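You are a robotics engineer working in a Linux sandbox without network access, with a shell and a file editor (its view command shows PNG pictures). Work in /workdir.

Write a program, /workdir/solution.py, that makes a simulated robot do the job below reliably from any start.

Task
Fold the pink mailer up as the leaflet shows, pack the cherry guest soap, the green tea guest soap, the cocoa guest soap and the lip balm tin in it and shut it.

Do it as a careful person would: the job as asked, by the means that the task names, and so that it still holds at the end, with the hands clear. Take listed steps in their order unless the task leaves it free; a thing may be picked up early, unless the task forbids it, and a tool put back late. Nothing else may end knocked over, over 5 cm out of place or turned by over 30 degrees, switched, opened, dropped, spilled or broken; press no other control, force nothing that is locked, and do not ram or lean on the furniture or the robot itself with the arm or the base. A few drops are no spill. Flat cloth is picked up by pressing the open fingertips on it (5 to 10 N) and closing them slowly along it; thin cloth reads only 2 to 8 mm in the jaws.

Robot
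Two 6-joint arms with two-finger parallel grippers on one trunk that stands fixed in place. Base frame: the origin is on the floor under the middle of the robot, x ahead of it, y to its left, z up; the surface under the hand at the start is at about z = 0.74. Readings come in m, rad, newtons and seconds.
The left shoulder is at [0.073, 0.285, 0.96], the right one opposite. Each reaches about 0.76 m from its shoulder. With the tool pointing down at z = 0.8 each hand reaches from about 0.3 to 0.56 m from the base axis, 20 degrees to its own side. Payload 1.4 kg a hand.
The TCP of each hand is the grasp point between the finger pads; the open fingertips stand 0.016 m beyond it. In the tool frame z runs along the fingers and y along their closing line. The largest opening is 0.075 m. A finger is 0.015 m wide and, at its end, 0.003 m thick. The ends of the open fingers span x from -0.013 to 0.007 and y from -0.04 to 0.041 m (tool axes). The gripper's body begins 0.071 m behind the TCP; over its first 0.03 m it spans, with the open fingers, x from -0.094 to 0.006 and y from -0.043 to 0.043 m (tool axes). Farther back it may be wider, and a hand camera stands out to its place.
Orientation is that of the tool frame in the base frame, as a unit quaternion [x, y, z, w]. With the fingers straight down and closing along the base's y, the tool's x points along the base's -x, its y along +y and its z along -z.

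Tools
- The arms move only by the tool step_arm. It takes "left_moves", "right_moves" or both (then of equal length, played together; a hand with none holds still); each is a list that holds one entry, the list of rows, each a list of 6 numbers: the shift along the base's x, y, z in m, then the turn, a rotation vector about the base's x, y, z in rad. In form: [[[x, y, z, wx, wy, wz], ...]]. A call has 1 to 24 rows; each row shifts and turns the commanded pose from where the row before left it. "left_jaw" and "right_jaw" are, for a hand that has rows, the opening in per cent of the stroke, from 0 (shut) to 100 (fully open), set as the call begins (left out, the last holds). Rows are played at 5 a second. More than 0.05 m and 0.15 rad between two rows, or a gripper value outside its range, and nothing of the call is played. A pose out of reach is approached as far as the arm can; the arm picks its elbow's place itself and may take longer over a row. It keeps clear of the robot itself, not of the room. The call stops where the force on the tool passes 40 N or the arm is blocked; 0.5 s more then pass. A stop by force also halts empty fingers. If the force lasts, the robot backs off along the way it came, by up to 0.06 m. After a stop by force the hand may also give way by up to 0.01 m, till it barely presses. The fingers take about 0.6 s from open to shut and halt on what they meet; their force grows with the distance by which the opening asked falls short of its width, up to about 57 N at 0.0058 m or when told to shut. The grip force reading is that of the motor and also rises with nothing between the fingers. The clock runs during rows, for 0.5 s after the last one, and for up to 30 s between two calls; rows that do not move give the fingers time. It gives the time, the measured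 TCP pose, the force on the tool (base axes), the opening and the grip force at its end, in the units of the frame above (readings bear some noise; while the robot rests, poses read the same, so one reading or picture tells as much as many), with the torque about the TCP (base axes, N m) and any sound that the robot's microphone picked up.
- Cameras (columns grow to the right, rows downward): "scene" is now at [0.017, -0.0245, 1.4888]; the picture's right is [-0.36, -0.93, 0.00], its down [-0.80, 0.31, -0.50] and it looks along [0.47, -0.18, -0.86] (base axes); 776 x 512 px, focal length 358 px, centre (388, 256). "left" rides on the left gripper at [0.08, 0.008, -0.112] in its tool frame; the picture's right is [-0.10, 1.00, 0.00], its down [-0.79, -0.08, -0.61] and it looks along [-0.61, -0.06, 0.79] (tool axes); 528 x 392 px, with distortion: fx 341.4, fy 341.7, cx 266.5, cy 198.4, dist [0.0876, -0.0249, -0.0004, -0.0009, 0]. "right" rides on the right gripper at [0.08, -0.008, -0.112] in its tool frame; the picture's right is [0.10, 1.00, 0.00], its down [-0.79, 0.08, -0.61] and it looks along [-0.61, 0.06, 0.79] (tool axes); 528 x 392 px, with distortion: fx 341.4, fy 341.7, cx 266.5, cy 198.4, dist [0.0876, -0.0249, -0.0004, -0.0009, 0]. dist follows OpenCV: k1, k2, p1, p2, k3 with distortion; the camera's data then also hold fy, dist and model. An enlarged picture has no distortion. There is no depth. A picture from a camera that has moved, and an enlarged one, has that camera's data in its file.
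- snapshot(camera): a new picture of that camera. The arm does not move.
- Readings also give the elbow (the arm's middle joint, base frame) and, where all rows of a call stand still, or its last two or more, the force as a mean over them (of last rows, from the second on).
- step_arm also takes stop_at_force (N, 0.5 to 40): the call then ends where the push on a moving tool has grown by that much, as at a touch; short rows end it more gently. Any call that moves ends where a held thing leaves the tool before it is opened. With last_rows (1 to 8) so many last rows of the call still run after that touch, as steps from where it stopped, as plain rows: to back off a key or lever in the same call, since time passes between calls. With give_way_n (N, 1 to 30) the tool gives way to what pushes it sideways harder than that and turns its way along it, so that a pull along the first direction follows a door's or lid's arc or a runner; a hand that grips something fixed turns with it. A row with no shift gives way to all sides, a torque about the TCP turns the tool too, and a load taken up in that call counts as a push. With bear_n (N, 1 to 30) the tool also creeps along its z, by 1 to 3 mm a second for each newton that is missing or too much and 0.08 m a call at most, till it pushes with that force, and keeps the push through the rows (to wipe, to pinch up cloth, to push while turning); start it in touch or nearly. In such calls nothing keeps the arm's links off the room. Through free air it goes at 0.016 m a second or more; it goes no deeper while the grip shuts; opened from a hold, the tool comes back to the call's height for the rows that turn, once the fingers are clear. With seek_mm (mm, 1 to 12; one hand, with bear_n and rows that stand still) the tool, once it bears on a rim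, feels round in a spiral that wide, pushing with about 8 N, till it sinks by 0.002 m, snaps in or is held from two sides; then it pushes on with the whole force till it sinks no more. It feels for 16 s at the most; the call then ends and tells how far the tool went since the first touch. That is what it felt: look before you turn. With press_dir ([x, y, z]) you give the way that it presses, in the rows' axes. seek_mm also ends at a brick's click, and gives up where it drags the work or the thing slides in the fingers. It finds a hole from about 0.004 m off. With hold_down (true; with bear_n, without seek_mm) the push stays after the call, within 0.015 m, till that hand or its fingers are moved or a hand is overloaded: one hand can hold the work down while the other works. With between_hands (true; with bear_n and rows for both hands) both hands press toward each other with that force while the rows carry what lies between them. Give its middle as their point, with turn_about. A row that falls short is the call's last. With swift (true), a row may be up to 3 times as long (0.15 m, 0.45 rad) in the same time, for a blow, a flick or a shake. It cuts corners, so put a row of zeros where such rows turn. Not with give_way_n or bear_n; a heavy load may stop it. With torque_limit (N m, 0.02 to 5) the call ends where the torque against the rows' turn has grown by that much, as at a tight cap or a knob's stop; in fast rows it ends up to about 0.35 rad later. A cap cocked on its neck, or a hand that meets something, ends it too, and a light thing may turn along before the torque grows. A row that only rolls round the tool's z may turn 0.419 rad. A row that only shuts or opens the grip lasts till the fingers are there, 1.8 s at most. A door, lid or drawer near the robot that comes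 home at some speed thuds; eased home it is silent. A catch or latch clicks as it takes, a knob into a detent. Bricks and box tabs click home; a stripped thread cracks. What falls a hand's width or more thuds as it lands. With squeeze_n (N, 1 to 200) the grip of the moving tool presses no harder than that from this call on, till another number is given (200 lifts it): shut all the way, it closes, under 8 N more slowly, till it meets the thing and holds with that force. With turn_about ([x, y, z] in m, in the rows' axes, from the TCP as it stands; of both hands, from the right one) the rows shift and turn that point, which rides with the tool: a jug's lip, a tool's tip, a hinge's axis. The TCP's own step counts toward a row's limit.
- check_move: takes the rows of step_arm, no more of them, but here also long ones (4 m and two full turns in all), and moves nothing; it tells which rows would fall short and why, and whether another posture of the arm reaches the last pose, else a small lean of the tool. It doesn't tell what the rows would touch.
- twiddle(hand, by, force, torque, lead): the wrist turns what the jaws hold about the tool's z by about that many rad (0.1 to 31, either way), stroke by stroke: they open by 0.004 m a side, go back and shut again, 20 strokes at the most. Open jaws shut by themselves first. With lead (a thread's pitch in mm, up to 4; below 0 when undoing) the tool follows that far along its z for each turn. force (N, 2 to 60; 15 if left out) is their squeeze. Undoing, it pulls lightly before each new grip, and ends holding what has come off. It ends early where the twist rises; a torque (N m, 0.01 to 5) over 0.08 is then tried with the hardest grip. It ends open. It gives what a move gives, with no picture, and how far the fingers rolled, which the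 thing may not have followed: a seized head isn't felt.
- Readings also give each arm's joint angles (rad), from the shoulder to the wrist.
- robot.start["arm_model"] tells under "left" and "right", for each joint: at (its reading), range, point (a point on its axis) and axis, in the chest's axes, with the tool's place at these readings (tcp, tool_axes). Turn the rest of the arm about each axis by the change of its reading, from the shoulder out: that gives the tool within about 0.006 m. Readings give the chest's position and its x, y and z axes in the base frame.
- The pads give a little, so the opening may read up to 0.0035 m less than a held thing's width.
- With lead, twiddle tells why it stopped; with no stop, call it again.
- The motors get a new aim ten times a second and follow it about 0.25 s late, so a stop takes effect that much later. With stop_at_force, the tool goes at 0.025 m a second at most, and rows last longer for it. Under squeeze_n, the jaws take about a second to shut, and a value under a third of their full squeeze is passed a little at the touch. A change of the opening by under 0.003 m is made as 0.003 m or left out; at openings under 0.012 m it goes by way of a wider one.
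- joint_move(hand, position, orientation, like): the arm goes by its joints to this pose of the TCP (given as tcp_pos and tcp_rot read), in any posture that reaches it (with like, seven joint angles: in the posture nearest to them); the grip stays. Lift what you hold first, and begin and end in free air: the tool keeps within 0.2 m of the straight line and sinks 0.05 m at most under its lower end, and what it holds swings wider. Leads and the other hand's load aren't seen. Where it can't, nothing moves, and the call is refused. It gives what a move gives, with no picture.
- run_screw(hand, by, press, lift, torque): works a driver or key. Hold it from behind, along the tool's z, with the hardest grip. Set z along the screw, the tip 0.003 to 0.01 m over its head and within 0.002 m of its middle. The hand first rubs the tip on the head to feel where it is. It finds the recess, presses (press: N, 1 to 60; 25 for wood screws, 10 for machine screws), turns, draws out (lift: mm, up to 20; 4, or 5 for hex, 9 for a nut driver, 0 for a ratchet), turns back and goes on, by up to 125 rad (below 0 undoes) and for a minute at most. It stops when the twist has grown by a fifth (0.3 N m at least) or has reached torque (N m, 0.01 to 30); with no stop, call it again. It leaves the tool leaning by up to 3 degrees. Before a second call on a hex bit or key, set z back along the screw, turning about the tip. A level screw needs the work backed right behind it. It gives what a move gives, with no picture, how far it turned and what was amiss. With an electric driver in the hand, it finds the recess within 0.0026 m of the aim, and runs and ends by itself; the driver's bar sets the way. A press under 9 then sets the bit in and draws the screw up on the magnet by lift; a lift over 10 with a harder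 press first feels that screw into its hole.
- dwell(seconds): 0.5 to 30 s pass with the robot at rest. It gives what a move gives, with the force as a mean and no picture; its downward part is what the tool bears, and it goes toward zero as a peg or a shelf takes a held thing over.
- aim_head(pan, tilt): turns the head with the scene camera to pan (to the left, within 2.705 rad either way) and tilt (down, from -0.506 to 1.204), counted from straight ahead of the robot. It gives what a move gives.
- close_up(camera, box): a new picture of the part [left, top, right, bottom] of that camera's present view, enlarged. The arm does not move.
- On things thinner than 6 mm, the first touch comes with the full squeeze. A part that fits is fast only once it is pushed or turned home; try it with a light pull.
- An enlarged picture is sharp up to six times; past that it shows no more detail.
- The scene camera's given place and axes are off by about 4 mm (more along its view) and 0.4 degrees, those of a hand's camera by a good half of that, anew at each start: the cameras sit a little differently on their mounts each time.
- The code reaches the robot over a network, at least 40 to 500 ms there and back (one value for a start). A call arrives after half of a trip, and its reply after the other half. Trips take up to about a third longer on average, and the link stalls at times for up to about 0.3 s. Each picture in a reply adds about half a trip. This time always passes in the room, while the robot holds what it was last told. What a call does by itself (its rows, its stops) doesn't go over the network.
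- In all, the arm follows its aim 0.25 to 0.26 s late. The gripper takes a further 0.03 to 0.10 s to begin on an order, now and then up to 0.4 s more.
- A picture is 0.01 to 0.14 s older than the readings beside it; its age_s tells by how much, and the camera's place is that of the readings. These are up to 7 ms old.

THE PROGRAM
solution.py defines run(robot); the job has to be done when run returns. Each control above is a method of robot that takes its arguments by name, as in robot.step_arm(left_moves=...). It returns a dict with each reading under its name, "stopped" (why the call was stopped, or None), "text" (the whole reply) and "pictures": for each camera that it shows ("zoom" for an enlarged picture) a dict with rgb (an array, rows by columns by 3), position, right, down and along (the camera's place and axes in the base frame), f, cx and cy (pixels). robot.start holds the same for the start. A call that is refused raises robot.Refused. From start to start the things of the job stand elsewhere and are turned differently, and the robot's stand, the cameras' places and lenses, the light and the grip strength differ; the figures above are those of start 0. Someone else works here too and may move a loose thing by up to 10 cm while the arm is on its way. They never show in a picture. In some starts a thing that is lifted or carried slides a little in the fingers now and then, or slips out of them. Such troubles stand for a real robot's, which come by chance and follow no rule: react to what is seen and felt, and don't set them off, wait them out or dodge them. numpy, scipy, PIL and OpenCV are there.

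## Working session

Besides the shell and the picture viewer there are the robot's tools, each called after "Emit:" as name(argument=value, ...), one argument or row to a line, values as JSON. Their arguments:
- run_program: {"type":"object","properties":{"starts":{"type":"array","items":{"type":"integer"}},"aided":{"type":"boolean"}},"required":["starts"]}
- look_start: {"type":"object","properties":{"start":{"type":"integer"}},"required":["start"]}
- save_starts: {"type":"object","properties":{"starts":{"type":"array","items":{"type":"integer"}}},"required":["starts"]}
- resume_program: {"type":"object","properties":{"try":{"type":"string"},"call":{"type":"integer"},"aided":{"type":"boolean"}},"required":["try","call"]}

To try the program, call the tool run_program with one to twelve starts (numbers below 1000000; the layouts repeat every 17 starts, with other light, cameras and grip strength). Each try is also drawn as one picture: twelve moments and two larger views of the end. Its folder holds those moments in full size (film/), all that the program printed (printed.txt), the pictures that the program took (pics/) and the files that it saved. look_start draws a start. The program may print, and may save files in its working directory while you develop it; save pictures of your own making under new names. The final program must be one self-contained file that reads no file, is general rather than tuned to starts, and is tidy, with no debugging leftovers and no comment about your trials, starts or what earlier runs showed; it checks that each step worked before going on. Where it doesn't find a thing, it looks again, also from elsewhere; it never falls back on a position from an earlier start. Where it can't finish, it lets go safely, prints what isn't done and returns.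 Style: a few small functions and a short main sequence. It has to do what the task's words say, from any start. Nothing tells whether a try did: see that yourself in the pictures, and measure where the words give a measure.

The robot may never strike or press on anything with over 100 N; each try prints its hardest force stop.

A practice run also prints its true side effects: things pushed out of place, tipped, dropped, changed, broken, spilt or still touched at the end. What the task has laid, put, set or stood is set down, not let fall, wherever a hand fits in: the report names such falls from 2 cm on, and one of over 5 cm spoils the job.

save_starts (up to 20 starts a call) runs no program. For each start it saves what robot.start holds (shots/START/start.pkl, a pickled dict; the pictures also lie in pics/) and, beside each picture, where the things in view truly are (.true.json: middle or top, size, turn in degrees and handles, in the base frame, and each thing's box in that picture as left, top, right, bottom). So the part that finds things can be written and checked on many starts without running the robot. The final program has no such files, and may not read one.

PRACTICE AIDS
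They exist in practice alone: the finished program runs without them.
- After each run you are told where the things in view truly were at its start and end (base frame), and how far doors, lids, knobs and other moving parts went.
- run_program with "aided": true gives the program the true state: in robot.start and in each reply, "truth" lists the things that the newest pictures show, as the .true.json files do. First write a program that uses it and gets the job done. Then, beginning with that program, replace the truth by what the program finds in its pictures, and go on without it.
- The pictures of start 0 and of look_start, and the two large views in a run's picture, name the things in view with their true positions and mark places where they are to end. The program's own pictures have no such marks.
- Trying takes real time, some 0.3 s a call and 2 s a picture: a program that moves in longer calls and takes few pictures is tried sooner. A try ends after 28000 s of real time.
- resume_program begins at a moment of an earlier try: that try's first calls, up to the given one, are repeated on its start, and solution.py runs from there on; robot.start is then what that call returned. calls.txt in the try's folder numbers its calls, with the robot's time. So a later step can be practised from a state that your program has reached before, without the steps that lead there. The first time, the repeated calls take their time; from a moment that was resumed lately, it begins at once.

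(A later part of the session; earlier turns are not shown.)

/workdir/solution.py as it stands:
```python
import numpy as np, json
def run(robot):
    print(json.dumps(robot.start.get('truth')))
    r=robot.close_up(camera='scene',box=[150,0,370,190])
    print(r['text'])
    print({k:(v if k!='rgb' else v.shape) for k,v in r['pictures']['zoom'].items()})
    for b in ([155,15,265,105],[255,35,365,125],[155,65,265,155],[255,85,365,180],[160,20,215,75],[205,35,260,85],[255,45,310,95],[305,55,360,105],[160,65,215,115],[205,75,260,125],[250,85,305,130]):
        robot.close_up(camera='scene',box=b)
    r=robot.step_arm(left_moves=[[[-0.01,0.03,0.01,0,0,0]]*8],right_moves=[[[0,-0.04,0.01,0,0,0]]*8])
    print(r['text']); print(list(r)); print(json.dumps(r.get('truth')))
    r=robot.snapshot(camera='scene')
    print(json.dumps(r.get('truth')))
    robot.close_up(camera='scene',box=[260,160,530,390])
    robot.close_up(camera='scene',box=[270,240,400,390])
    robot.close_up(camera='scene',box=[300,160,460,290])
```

View /workdir/runs/003_start1/pics/001_zoom.png

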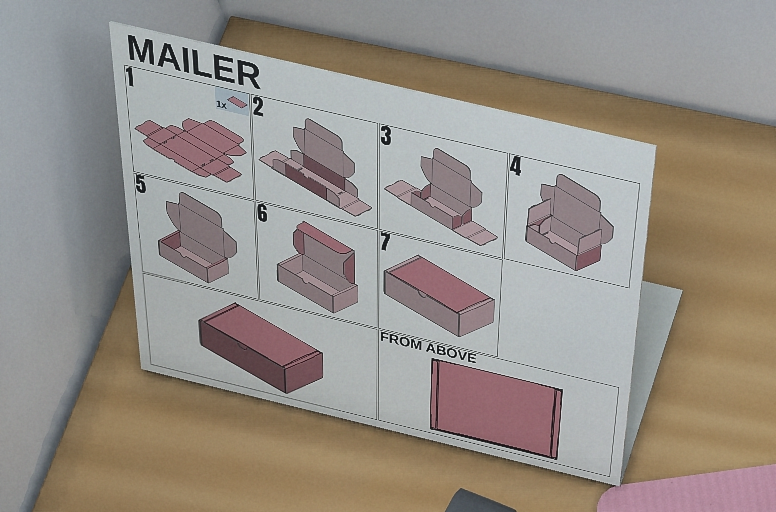

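View /workdir/runs/003_start1/pics/002_zoom.png

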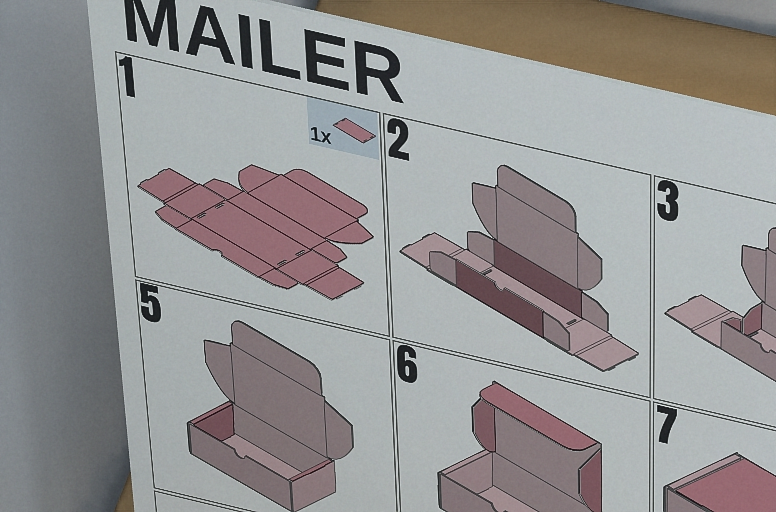

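View /workdir/runs/003_start1/pics/003_zoom.png

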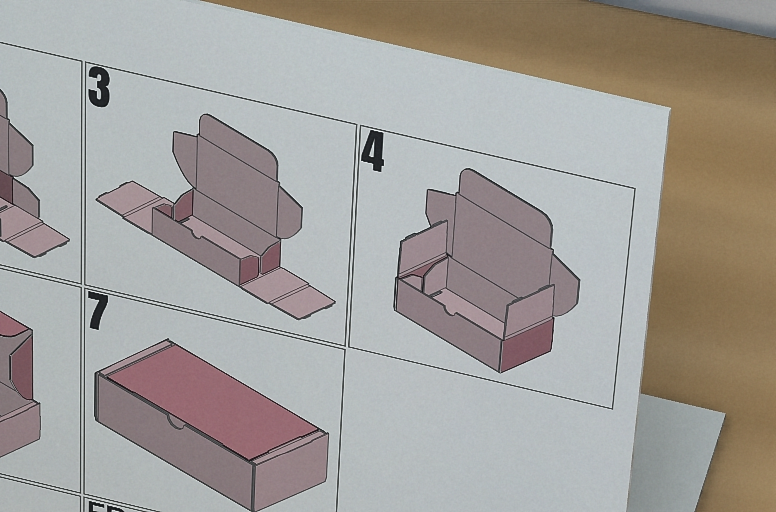

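View /workdir/runs/003_start1/pics/015_zoom.png

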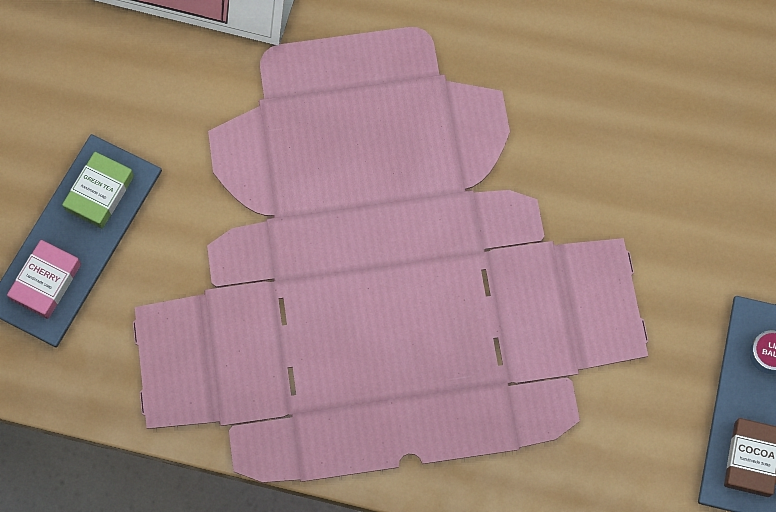

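View /workdir/runs/003_start1/film.png

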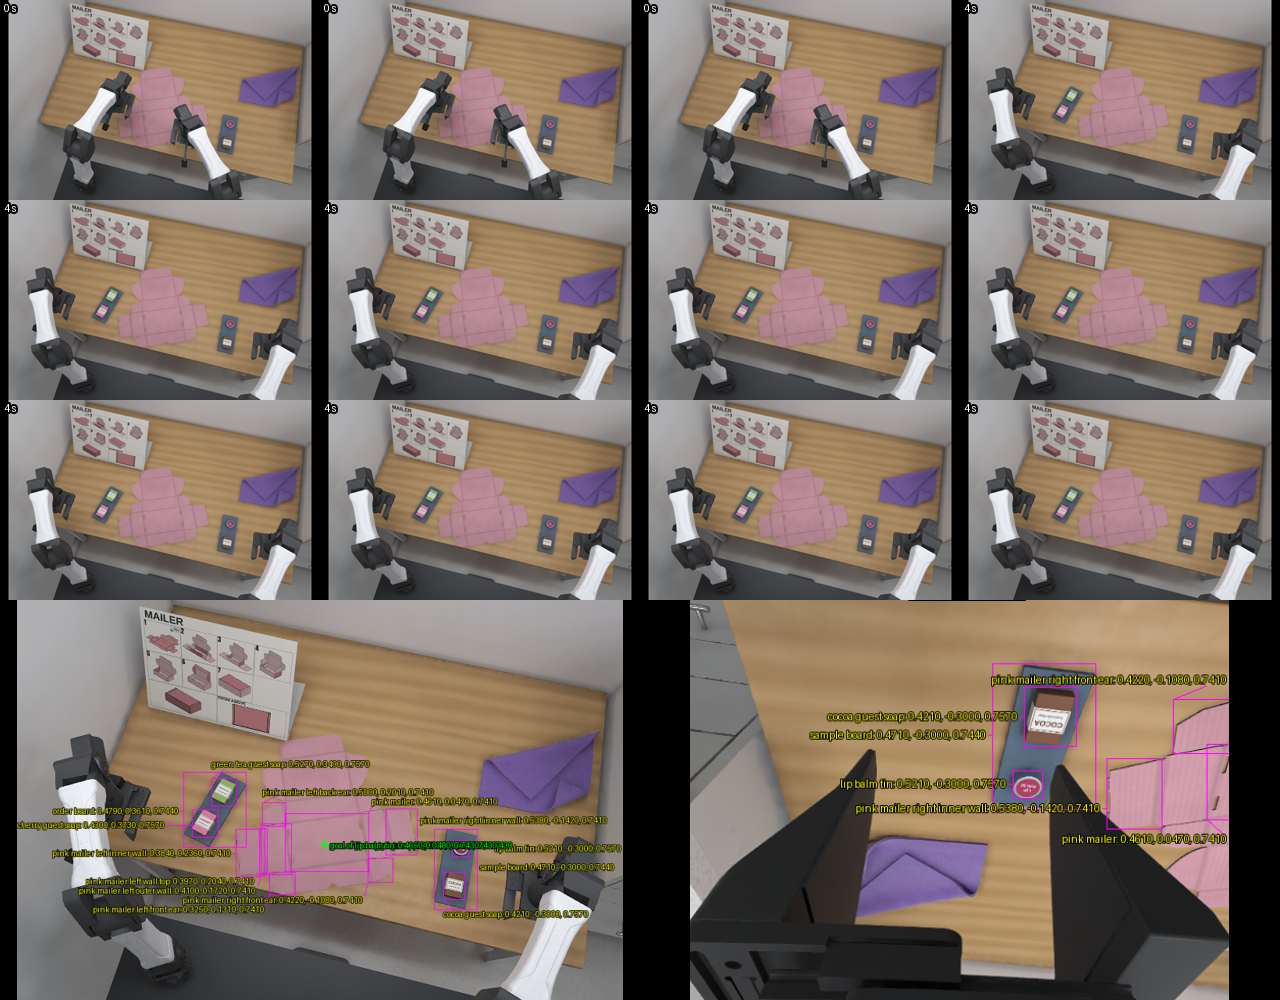

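View /workdir/pics/all0.png

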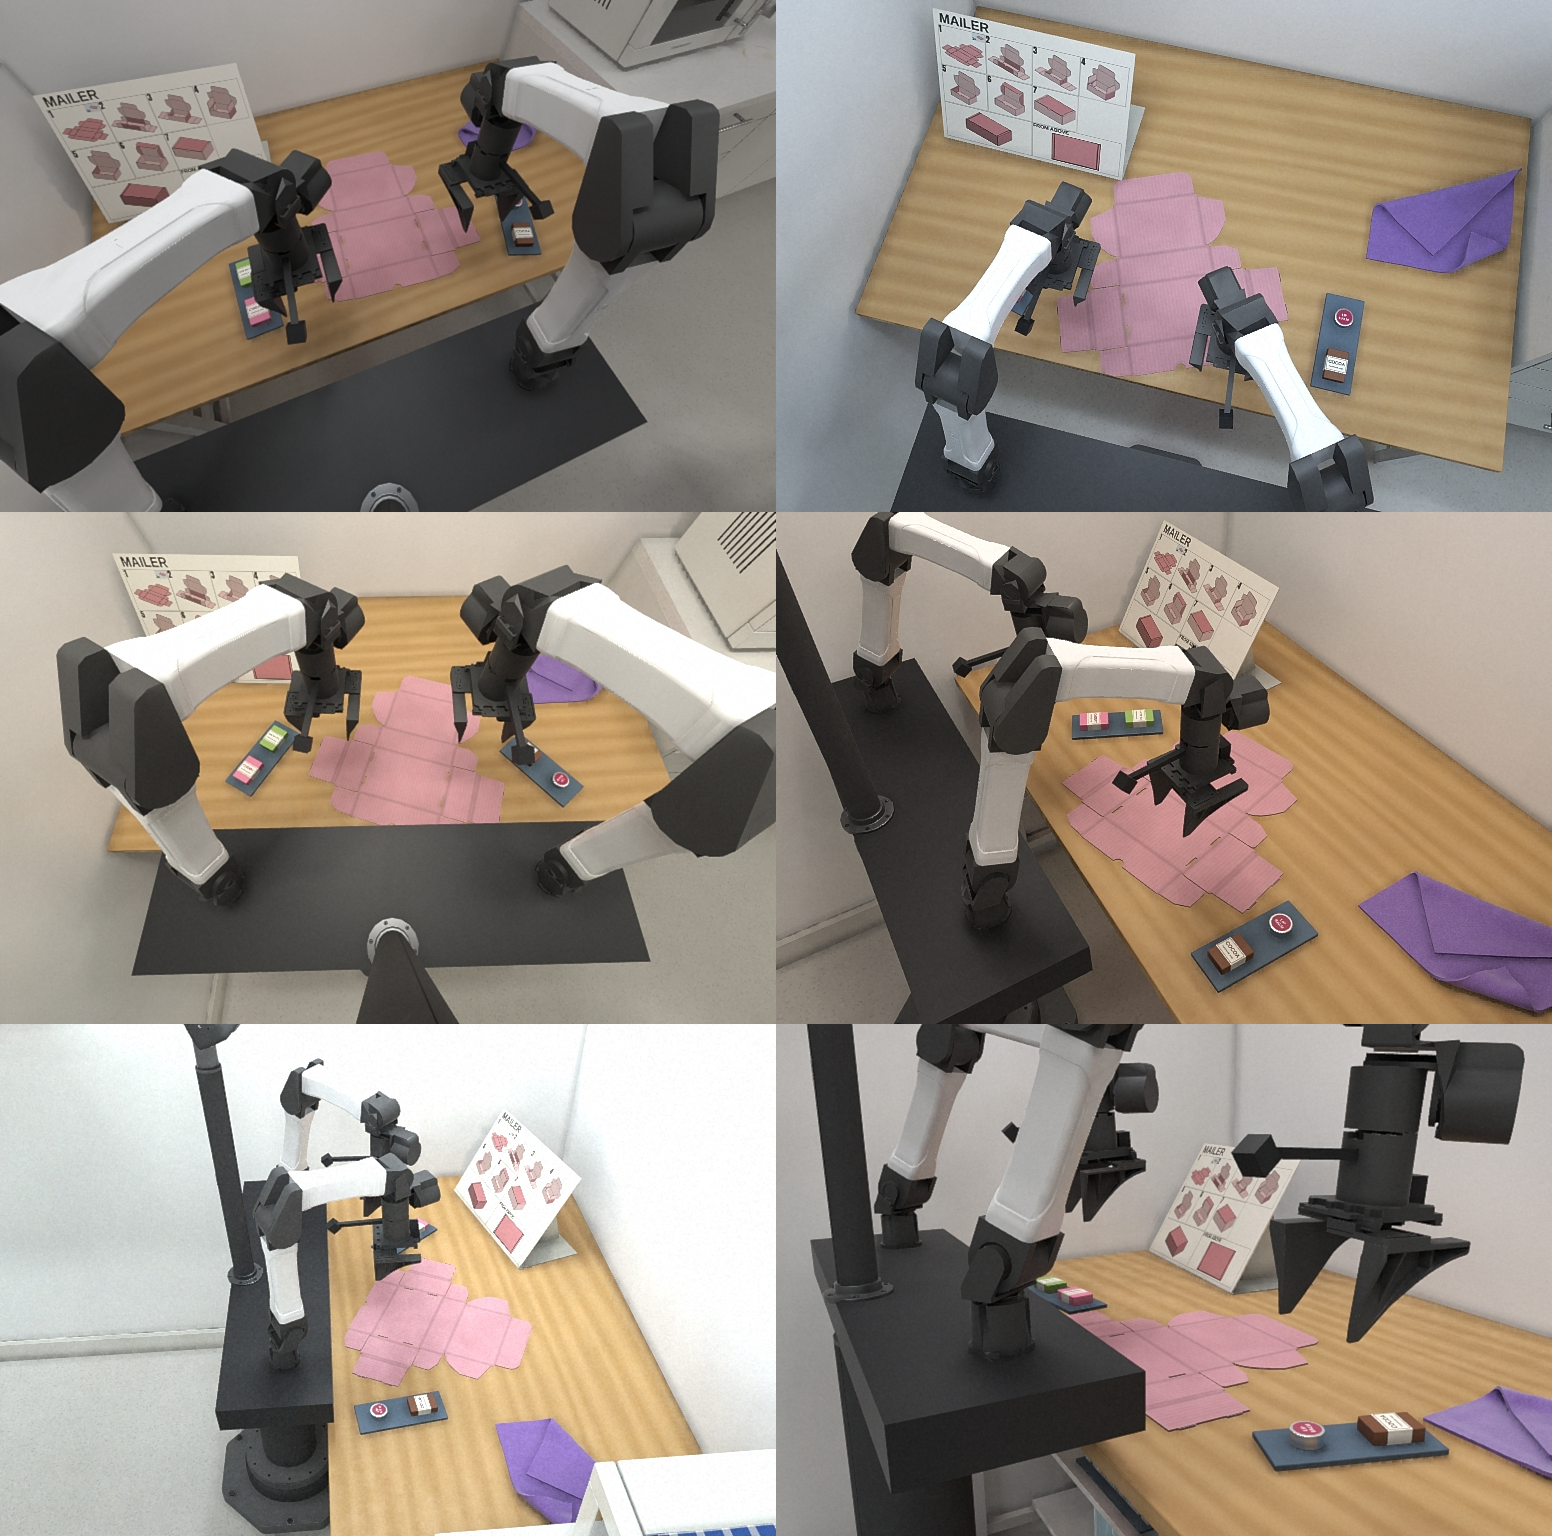

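View /workdir/pics/all1.png

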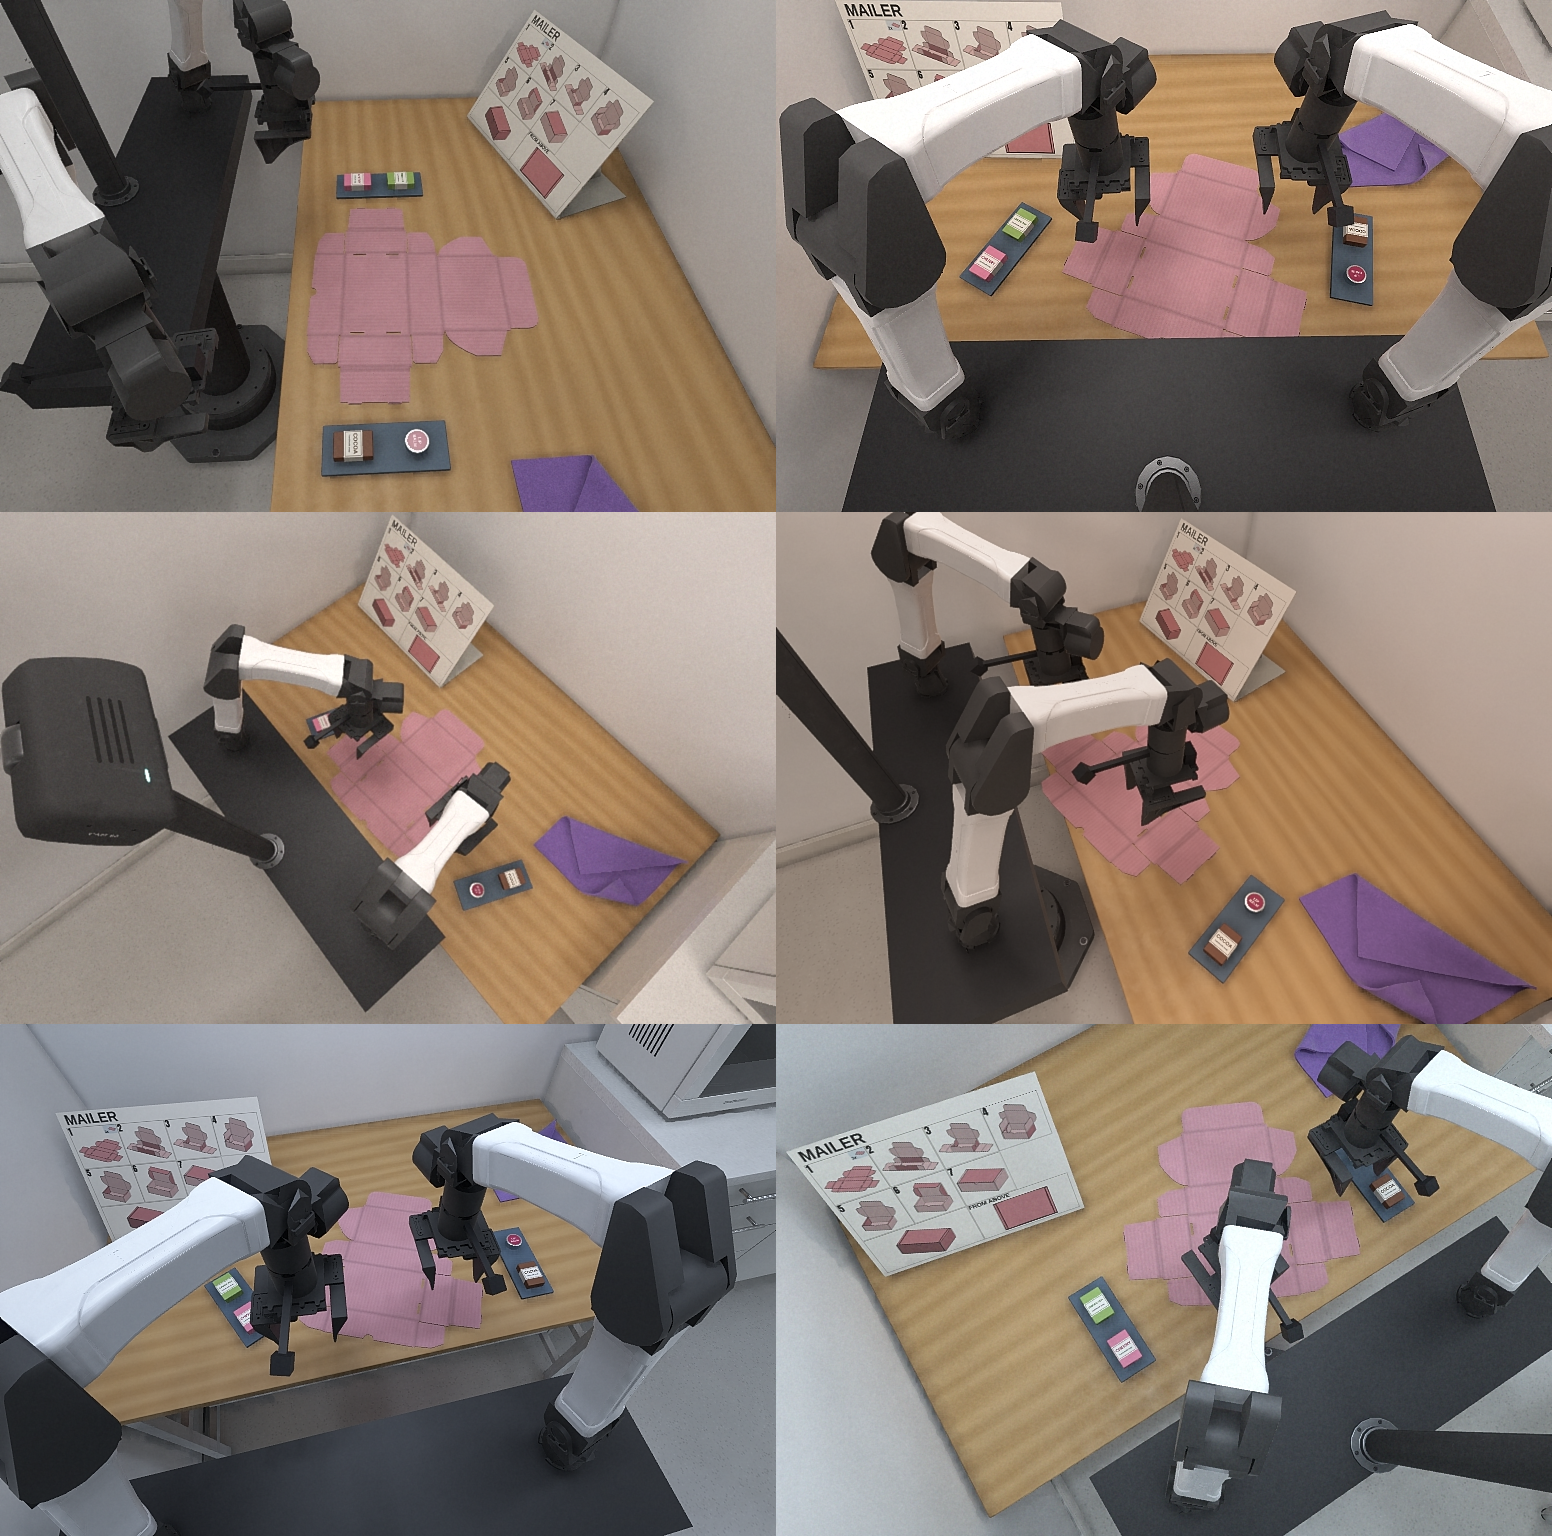

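View /workdir/pics/all2.png

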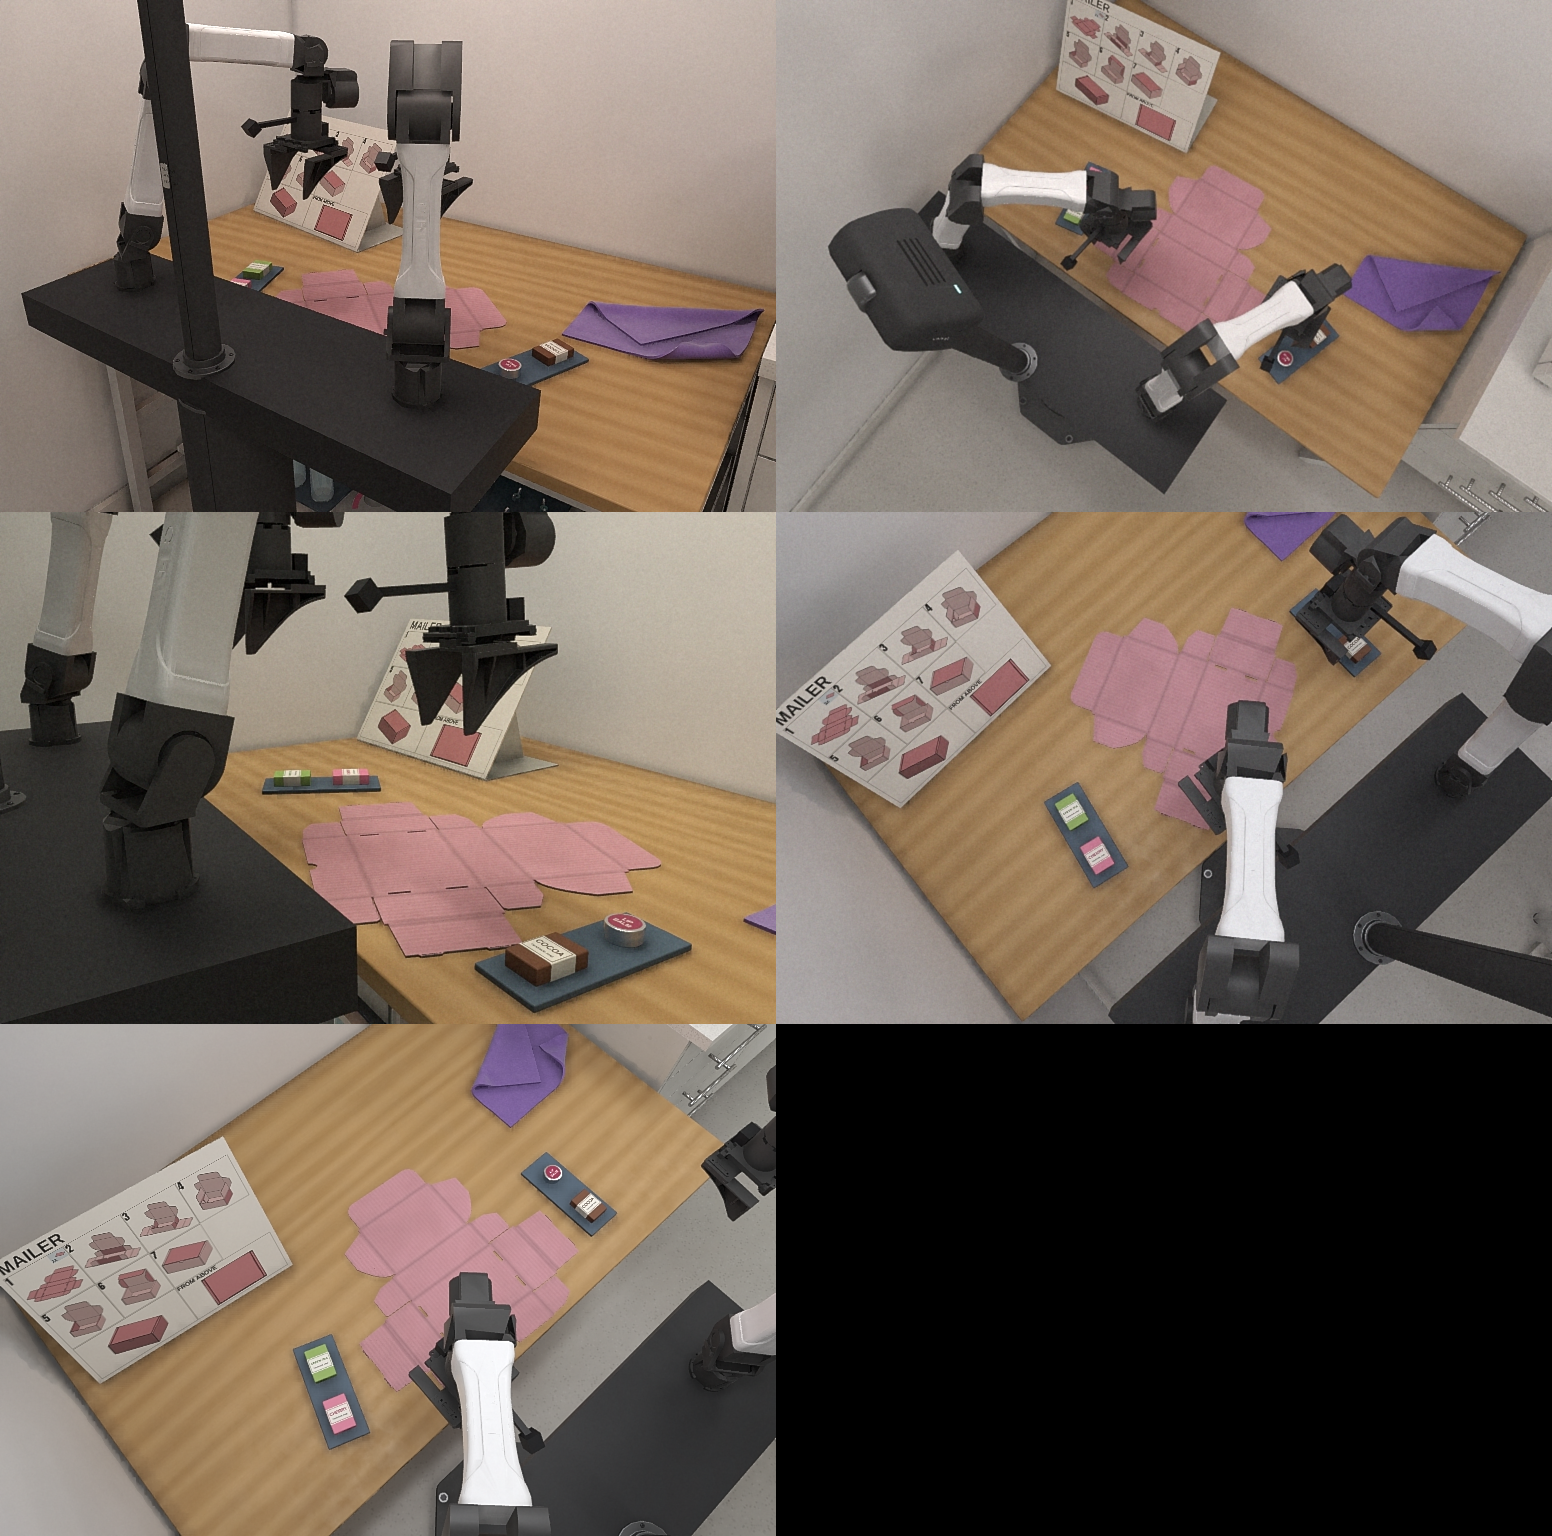

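```bash
cd /workdir; cat > geo.py <<'E'
import json,numpy as np,collections
acc=collections.defaultdict(list)
for s in range(17):
    th={}
    for c in ['scene','left','right']:
        for t in json.load(open(f'shots/{s}/pics/000_{c}.true.json'))['things']:
            th[t['name']]=t
    m=th['pink mailer']; a=np.radians(m['yaw']+90); c=np.array(m['centre'])
    R=np.array([[np.cos(a),-np.sin(a),0],[np.sin(a),np.cos(a),0],[0,0,1]])
    for n,t in th.items():
        if 'moves' in t:
            acc[n].append(np.r_[(np.array(t['pivot'])-c)@R,(np.array(t['centre'])-c)@R,np.array(t['axis'])@R,t['shut_open'],(np.array(t.get('handles',[c])[0])-c)@R])
    j=json.load(open(f'shots/{s}/pics/000_scene.json')); print(s,j['position'],j['along'],j['f'],j.get('dist'))
np.set_printoptions(precision=4,suppress=True,linewidth=200)
for n,v in sorted(acc.items()): print(n[12:].ljust(20),len(v),np.mean(v,0))
import cv2
j=json.load(open('runs/003_start1/pics/015_zoom.json')); im=cv2.imread('runs/003_start1/pics/015_zoom.png')
a=np.radians(22);R=np.array([[np.cos(a),-np.sin(a),0],[np.sin(a),np.cos(a),0],[0,0,1]])
U,V=np.meshgrid(np.arange(340,-160,-.5),np.arange(260,-260,-.5),indexing='ij')
P=np.stack([U/1e3,V/1e3,0*U],-1)@R.T+[.461,.047,.743]-np.array(j['position'])
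x=P@j['right']/(P@j['along'])*j['f']+j['cx'];y=P@j['down']/(P@j['along'])*j['f']+j['cy']
o=cv2.remap(im,x.astype('f4'),y.astype('f4'),cv2.INTER_CUBIC);cv2.imwrite('pics/rect.png',o)
E
python3 geo.py; python3 -c "import mujoco" ; pip list 2>/dev/null | head -40
```

```text
0 [0.017, -0.0245, 1.4888] [0.4698, -0.1832, -0.8636] 357.5 None
1 [0.0942, -0.03, 2.1671] [0.3247, 0.0804, -0.9424] 703.4 None
2 [0.0136, -0.001, 1.4815] [0.4027, -0.0069, -0.9153] 323.9 None
3 [-0.027, -0.9762, 1.739] [0.3737, 0.6289, -0.6818] 702.2 None
4 [0.1994, -1.3783, 2.0136] [0.0697, 0.753, -0.6543] 703.4 None
5 [-0.1382, -1.0008, 1.1175] [0.4776, 0.8419, -0.2512] 703.4 None
6 [0.4593, -0.8324, 1.5941] [0.0282, 0.657, -0.7534] 541.9 None
7 [0.0151, -0.0008, 1.4828] [0.4213, -0.0053, -0.9069] 400.9 None
8 [0.1135, -0.2911, 1.8708] [0.2031, 0.2416, -0.9489] 402.4 None
9 [0.244, -0.652, 1.6417] [0.2279, 0.5514, -0.8025] 481.6 None
10 [0.0225, -0.0158, 1.4917] [0.5262, -0.1219, -0.8416] 376.5 None
11 [0.169, 0.2819, 1.8538] [0.2159, -0.1349, -0.9671] 566.9 None
12 [-0.6154, -0.7258, 1.4069] [0.7532, 0.5239, -0.3978] 703.4 None
13 [0.0244, -0.3481, 2.1787] [0.2356, 0.1707, -0.9567] 577.5 None
14 [-0.0347, -0.8098, 1.0752] [0.4985, 0.829, -0.2537] 703.4 None
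15 [0.2719, 0.2023, 1.8494] [0.1427, -0.1252, -0.9818] 553.0 None
16 [0.2503, 0.2591, 1.8672] [0.2826, -0.2499, -0.9261] 609.5 None
back wall            6 [ 0.064   0.0001  0.      0.0955  0.0005  0.     -0.0017 -1.0006  0.     90.      0.      0.      0.      0.    ]
front wall           14 [-0.064   0.0001  0.     -0.0952  0.0001  0.     -0.001   1.0008  0.     90.      0.      0.      0.      0.    ]
left back ear        8 [ 0.0966  0.0998  0.      0.0943  0.1283  0.      1.001  -0.0017  0.     90.      0.      0.0905  0.152   0.    ]
left front ear       16 [-0.0963  0.0999  0.     -0.0944  0.1287  0.      1.0009  0.0005  0.     90.      0.     -0.0903  0.152   0.    ]
left inner wall      13 [-0.0001  0.1733  0.     -0.0002  0.2044  0.      1.0012  0.0004  0.     90.      0.     -0.0002  0.2277  0.    ]
left lid wing        1 [ 0.188  0.091  0.     0.191  0.115  0.     1.    -0.01   0.    90.     0.     0.205  0.137  0.   ]
left outer wall      14 [-0.0001  0.1035  0.     -0.0003  0.1352  0.      1.0011  0.0006  0.     90.      0.      0.      0.      0.    ]
left wall top        14 [-0.0001  0.1666  0.     -0.0001  0.1701  0.      1.0012  0.0003  0.     90.      0.      0.      0.      0.    ]
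lid                  2 [ 0.1272  0.0006  0.      0.1893  0.0004  0.     -0.0013 -1.0025  0.     90.      0.      0.      0.      0.    ]
right back ear       8 [ 0.0962 -0.0996  0.      0.0942 -0.1283  0.     -1.0003 -0.0003  0.     90.      0.      0.0904 -0.1516  0.    ]
right front ear      13 [-0.0962 -0.0998  0.     -0.0943 -0.1284  0.     -1.001   0.0007  0.     90.      0.     -0.0902 -0.1519  0.    ]
right inner wall     14 [ 0.0002 -0.1728  0.      0.0001 -0.2041  0.     -1.0003  0.0002  0.     90.      0.     -0.     -0.2272  0.    ]
right lid wing       5 [ 0.1878 -0.0916  0.      0.191  -0.1151  0.     -1.0003 -0.0006  0.     90.      0.      0.2045 -0.1379  0.    ]
right outer wall     15 [ 0.0001 -0.1031  0.      0.0002 -0.1347  0.     -1.0007 -0.0002  0.     90.      0.      0.      0.      0.    ]
right wall top       14 [ 0.0003 -0.1661  0.      0.0001 -0.1698  0.     -1.0006 -0.0004  0.     90.      0.      0.      0.      0.    ]
```

View /workdir/pics/rect.png

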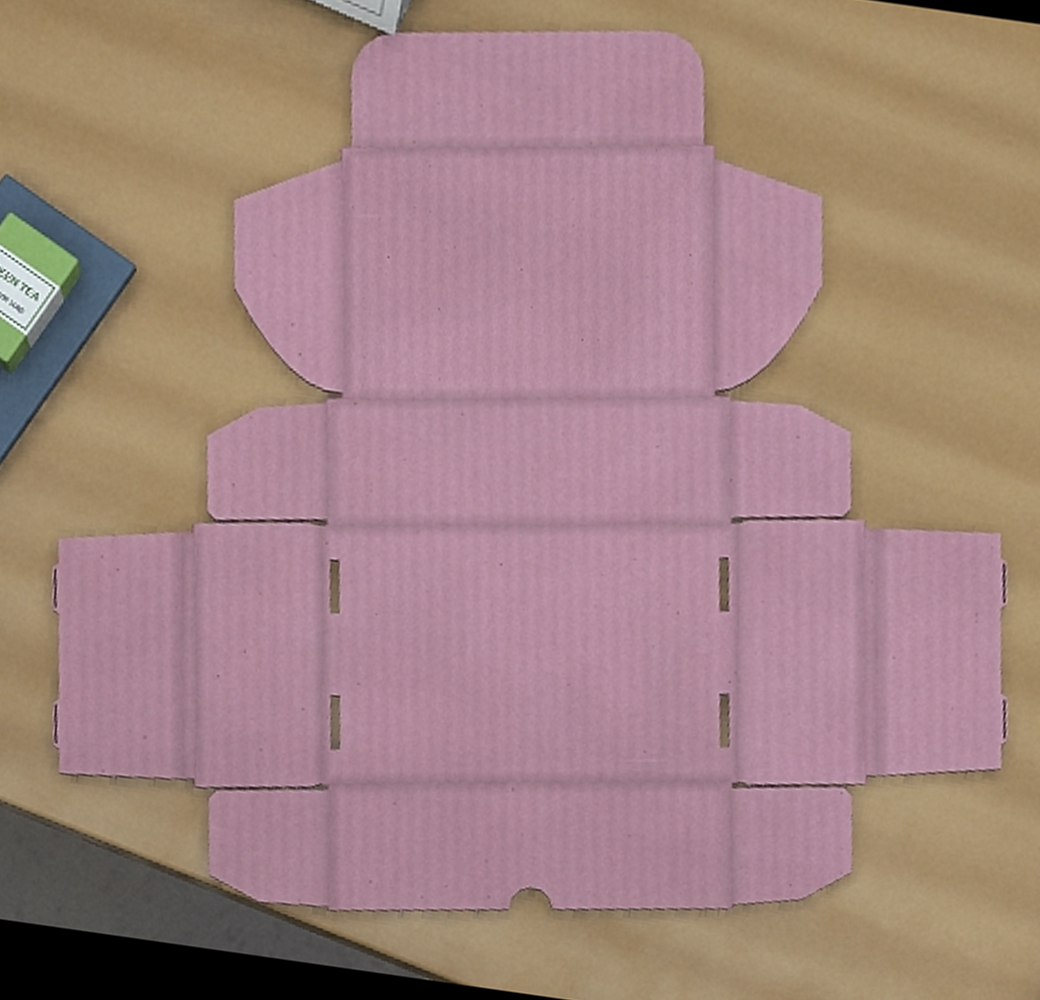

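```bash
cd /workdir; python3 -V; for m in numpy scipy cv2 PIL matplotlib numba; do python3 -c "import $m; print('$m', $m.__version__)" 2>&1 | tail -1; done; which gcc g++; cat runs/003_start1/pics/015_zoom.json; grep -n "joints allow" runs/003_start1/printed.txt | cut -c1-200; python3 - <<'E'
import pickle
for s in (1,5,14):
    d=pickle.load(open(f'shots/{s}/start.pkl','rb'))
    print(d['arm_model']['left']['at'],d['arm_model']['left']['point'],d['arm_model']['left']['tcp'])
    for c in ('left','right'): print({k:v for k,v in d['pictures'][c].items() if k in('f','fy','cx','cy','dist')})
E
```

```text
Python 3.13.15
numpy 2.3.5
scipy 1.16.1
cv2 4.12.0
PIL 12.3.0
ModuleNotFoundError: No module named 'matplotlib'
ModuleNotFoundError: No module named 'numba'
{"position": [0.0942, -0.03, 2.1671], "right": [0.2403, -0.9707, 0.0], "down": [-0.9148, -0.2265, -0.3345], "along": [0.3247, 0.0804, -0.9424], "f": 1565.7, "cx": 372.4, "cy": 213.7, "age_s": 0.016}23:left joints allow a turn about the tool's z of: [1.396, -2.793]
24:right joints allow a turn about the tool's z of: [2.443, -1.745]
27:['stopped', 'text', 'clock', 'left_tcp_pos', 'left_tcp_rot', 'left_force', 'left_moment', 'left_width', 'left_finger_force', 'left_joint angles', 'left_elbow', 'left hand out of reach, approached a
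[0.16057, 0.36792, 0.0, 1.49261, 1.27636, 1.57952, 0.15952] [[0.06, 0.3, -0.0409], [0.0797, 0.2968, 0.0], [0.0797, 0.2968, 0.0], [0.1735, 0.2816, 0.2463], [0.4222, 0.2413, 0.2338], [0.4615, 0.235, 0.16], [0.4227, 0.2416, 0.1245]] [0.3795, 0.2426, -0.0067]
{'f': 341.4, 'cx': 266.5, 'cy': 198.4, 'fy': 341.7, 'dist': array([ 0.0876, -0.0249, -0.0004, -0.0009,  0.    ])}
{'f': 341.4, 'cx': 266.5, 'cy': 198.4, 'fy': 341.7, 'dist': array([ 0.0876, -0.0249, -0.0004, -0.0009,  0.    ])}
[0.85085, 0.45466, 0.0, 1.3652, 1.31196, 1.57638, 0.84718] [[0.06, 0.3, -0.0409], [0.0732, 0.2849, 0.0], [0.0732, 0.2849, 0.0], [0.1496, 0.1978, 0.2372], [0.3159, 0.0082, 0.2349], [0.3425, -0.0221, 0.1613], [0.3168, 0.0075, 0.1257]] [0.2742, 0.0072, -0.0058]
{'f': 341.4, 'cx': 266.5, 'cy': 198.4, 'fy': 341.7, 'dist': array([ 0.0876, -0.0249, -0.0004, -0.0009,  0.    ])}
{'f': 341.4, 'cx': 266.5, 'cy': 198.4, 'fy': 341.7, 'dist': array([ 0.0876, -0.0249, -0.0004, -0.0009,  0.    ])}
[0.7566, 0.27838, 0.0, 1.37689, 1.48074, 1.56242, 0.75206] [[0.06, 0.3, -0.0409], [0.0745, 0.2863, 0.0], [0.0745, 0.2863, 0.0], [0.1273, 0.2364, 0.2538], [0.3085, 0.0654, 0.2929], [0.3375, 0.038, 0.2191], [0.3087, 0.0648, 0.1836]] [0.2645, 0.0637, 0.0527]
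{'f': 341.4, 'cx': 266.5, 'cy': 198.4, 'fy': 341.7, 'dist': array([ 0.0876, -0.0249, -0.0004, -0.0009,  0.    ])}
{'f': 341.4, 'cx': 266.5, 'cy': 198.4, 'fy': 341.7, 'dist': array([ 0.0876, -0.0249, -0.0004, -0.0009,  0.    ])}which: no gcc in (/usr/local/sbin:/usr/local/bin:/usr/sbin:/usr/bin:/sbin:/bin)
which: no g++ in (/usr/local/sbin:/usr/local/bin:/usr/sbin:/usr/bin:/sbin:/bin)
```

```bash
cd /workdir
mkdir -p src; cat > src/arm.py <<'E'
import numpy as np
import cv2
from scipy.spatial.transform import Rotation as Rot

HANDS = ("left", "right")
DOWN = np.diag([-1.0, 1.0, -1.0])


def rot(axis, deg):
    axis = np.asarray(axis, float)
    return cv2.Rodrigues(axis / np.linalg.norm(axis) * np.radians(deg))[0]


def pose(p, R):
    T = np.eye(4)
    T[:3, :3], T[:3, 3] = R, p
    return T


def read_pose(r, hand):
    return pose(r[hand + "_tcp_pos"], Rot.from_quat(r[hand + "_tcp_rot"]).as_matrix())


def rows_between(A, B, n):
    d = np.r_[B[:3, 3] - A[:3, 3], Rot.from_matrix(B[:3, :3] @ A[:3, :3].T).as_rotvec()]
    return [(d / n).tolist()] * n


class Rig:
    def __init__(self, robot):
        self.robot, self.r = robot, robot.start
        self.cmd = {h: read_pose(self.r, h) for h in HANDS}

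    def go(self, step=0.03, turn=0.12, hold=0, **kw):
        goals = {h: kw.pop(h) for h in HANDS if h in kw}
        n = 1
        for h, T in goals.items():
            d = np.array(rows_between(self.cmd[h], T, 1)[0])
            n = max(n, int(np.ceil(np.linalg.norm(d[:3]) / step)), int(np.ceil(np.linalg.norm(d[3:]) / turn)))
        rows = {h: rows_between(self.cmd[h], T, n) + [[0.0] * 6] * hold for h, T in goals.items()}
        for i in range(0, n + hold, 24):
            self.r = self.robot.step_arm(**{h + "_moves": [v[i:i + 24]] for h, v in rows.items()}, **kw)
            if self.r["stopped"]:
                break
        self.cmd.update(goals)
        return self.r
E
cat > exp.py <<'E'
import os
def show(g,tag=''):
    for h in HANDS:
        T=read_pose(g.r,h); d=np.array(rows_between(g.cmd[h],T,1)[0])
        print(tag,h,'err mm',np.round(d[:3]*1e3,1),'deg',np.round(np.degrees(d[3:]),1),'F',g.r[h+'_force'],'w',g.r[h+'_width'],g.r['stopped'],list(g.r['pictures']))
def zoom(g,p,half,cam):
    q=np.array(p)-cam['position']; z=q@cam['along']; x=q@cam['right']/z*cam['f']+cam['cx']; y=q@cam['down']/z*cam['f']+cam['cy']; s=half/z*cam['f']
    return g.robot.close_up(camera='scene',box=[int(x-1.5*s),int(y-s),int(x+1.5*s),int(y+s)])
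def run(robot):
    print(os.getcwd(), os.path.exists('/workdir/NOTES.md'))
    g=Rig(robot); cam=robot.start['pictures']['scene']
    p=np.array([.36,-.3,.9])
    for yaw in (0,-30,-60,-90,-120,30,60):
        g.go(right=pose(p,rot([0,0,1],yaw)@DOWN),right_jaw=100); show(g,yaw)
        zoom(g,p+[0,0,.04],.08,cam)
    for yaw in (60,-30):
        g.go(right=pose(p,rot([0,0,1],yaw)@DOWN),right_jaw=0,hold=3); show(g,yaw)
        zoom(g,p+[0,0,.04],.08,cam)
        zoom(g,p+[0,0,.0],.035,cam)
    for i in range(4):
        g.go(right=g.cmd['right'],hold=2); show(g,'still')
    for i in range(10):
        g.go(right=pose(p+[.002*i+.002,0,0],g.cmd['right'][:3,:3])); show(g,'creep')
    for i in range(10):
        g.go(right=pose(p+[.018-.002*i,0,0],g.cmd['right'][:3,:3])); show(g,'back')
    print(g.r['text'])
E
cat src/arm.py exp.py > solution.py
```

```text
(no output)
```

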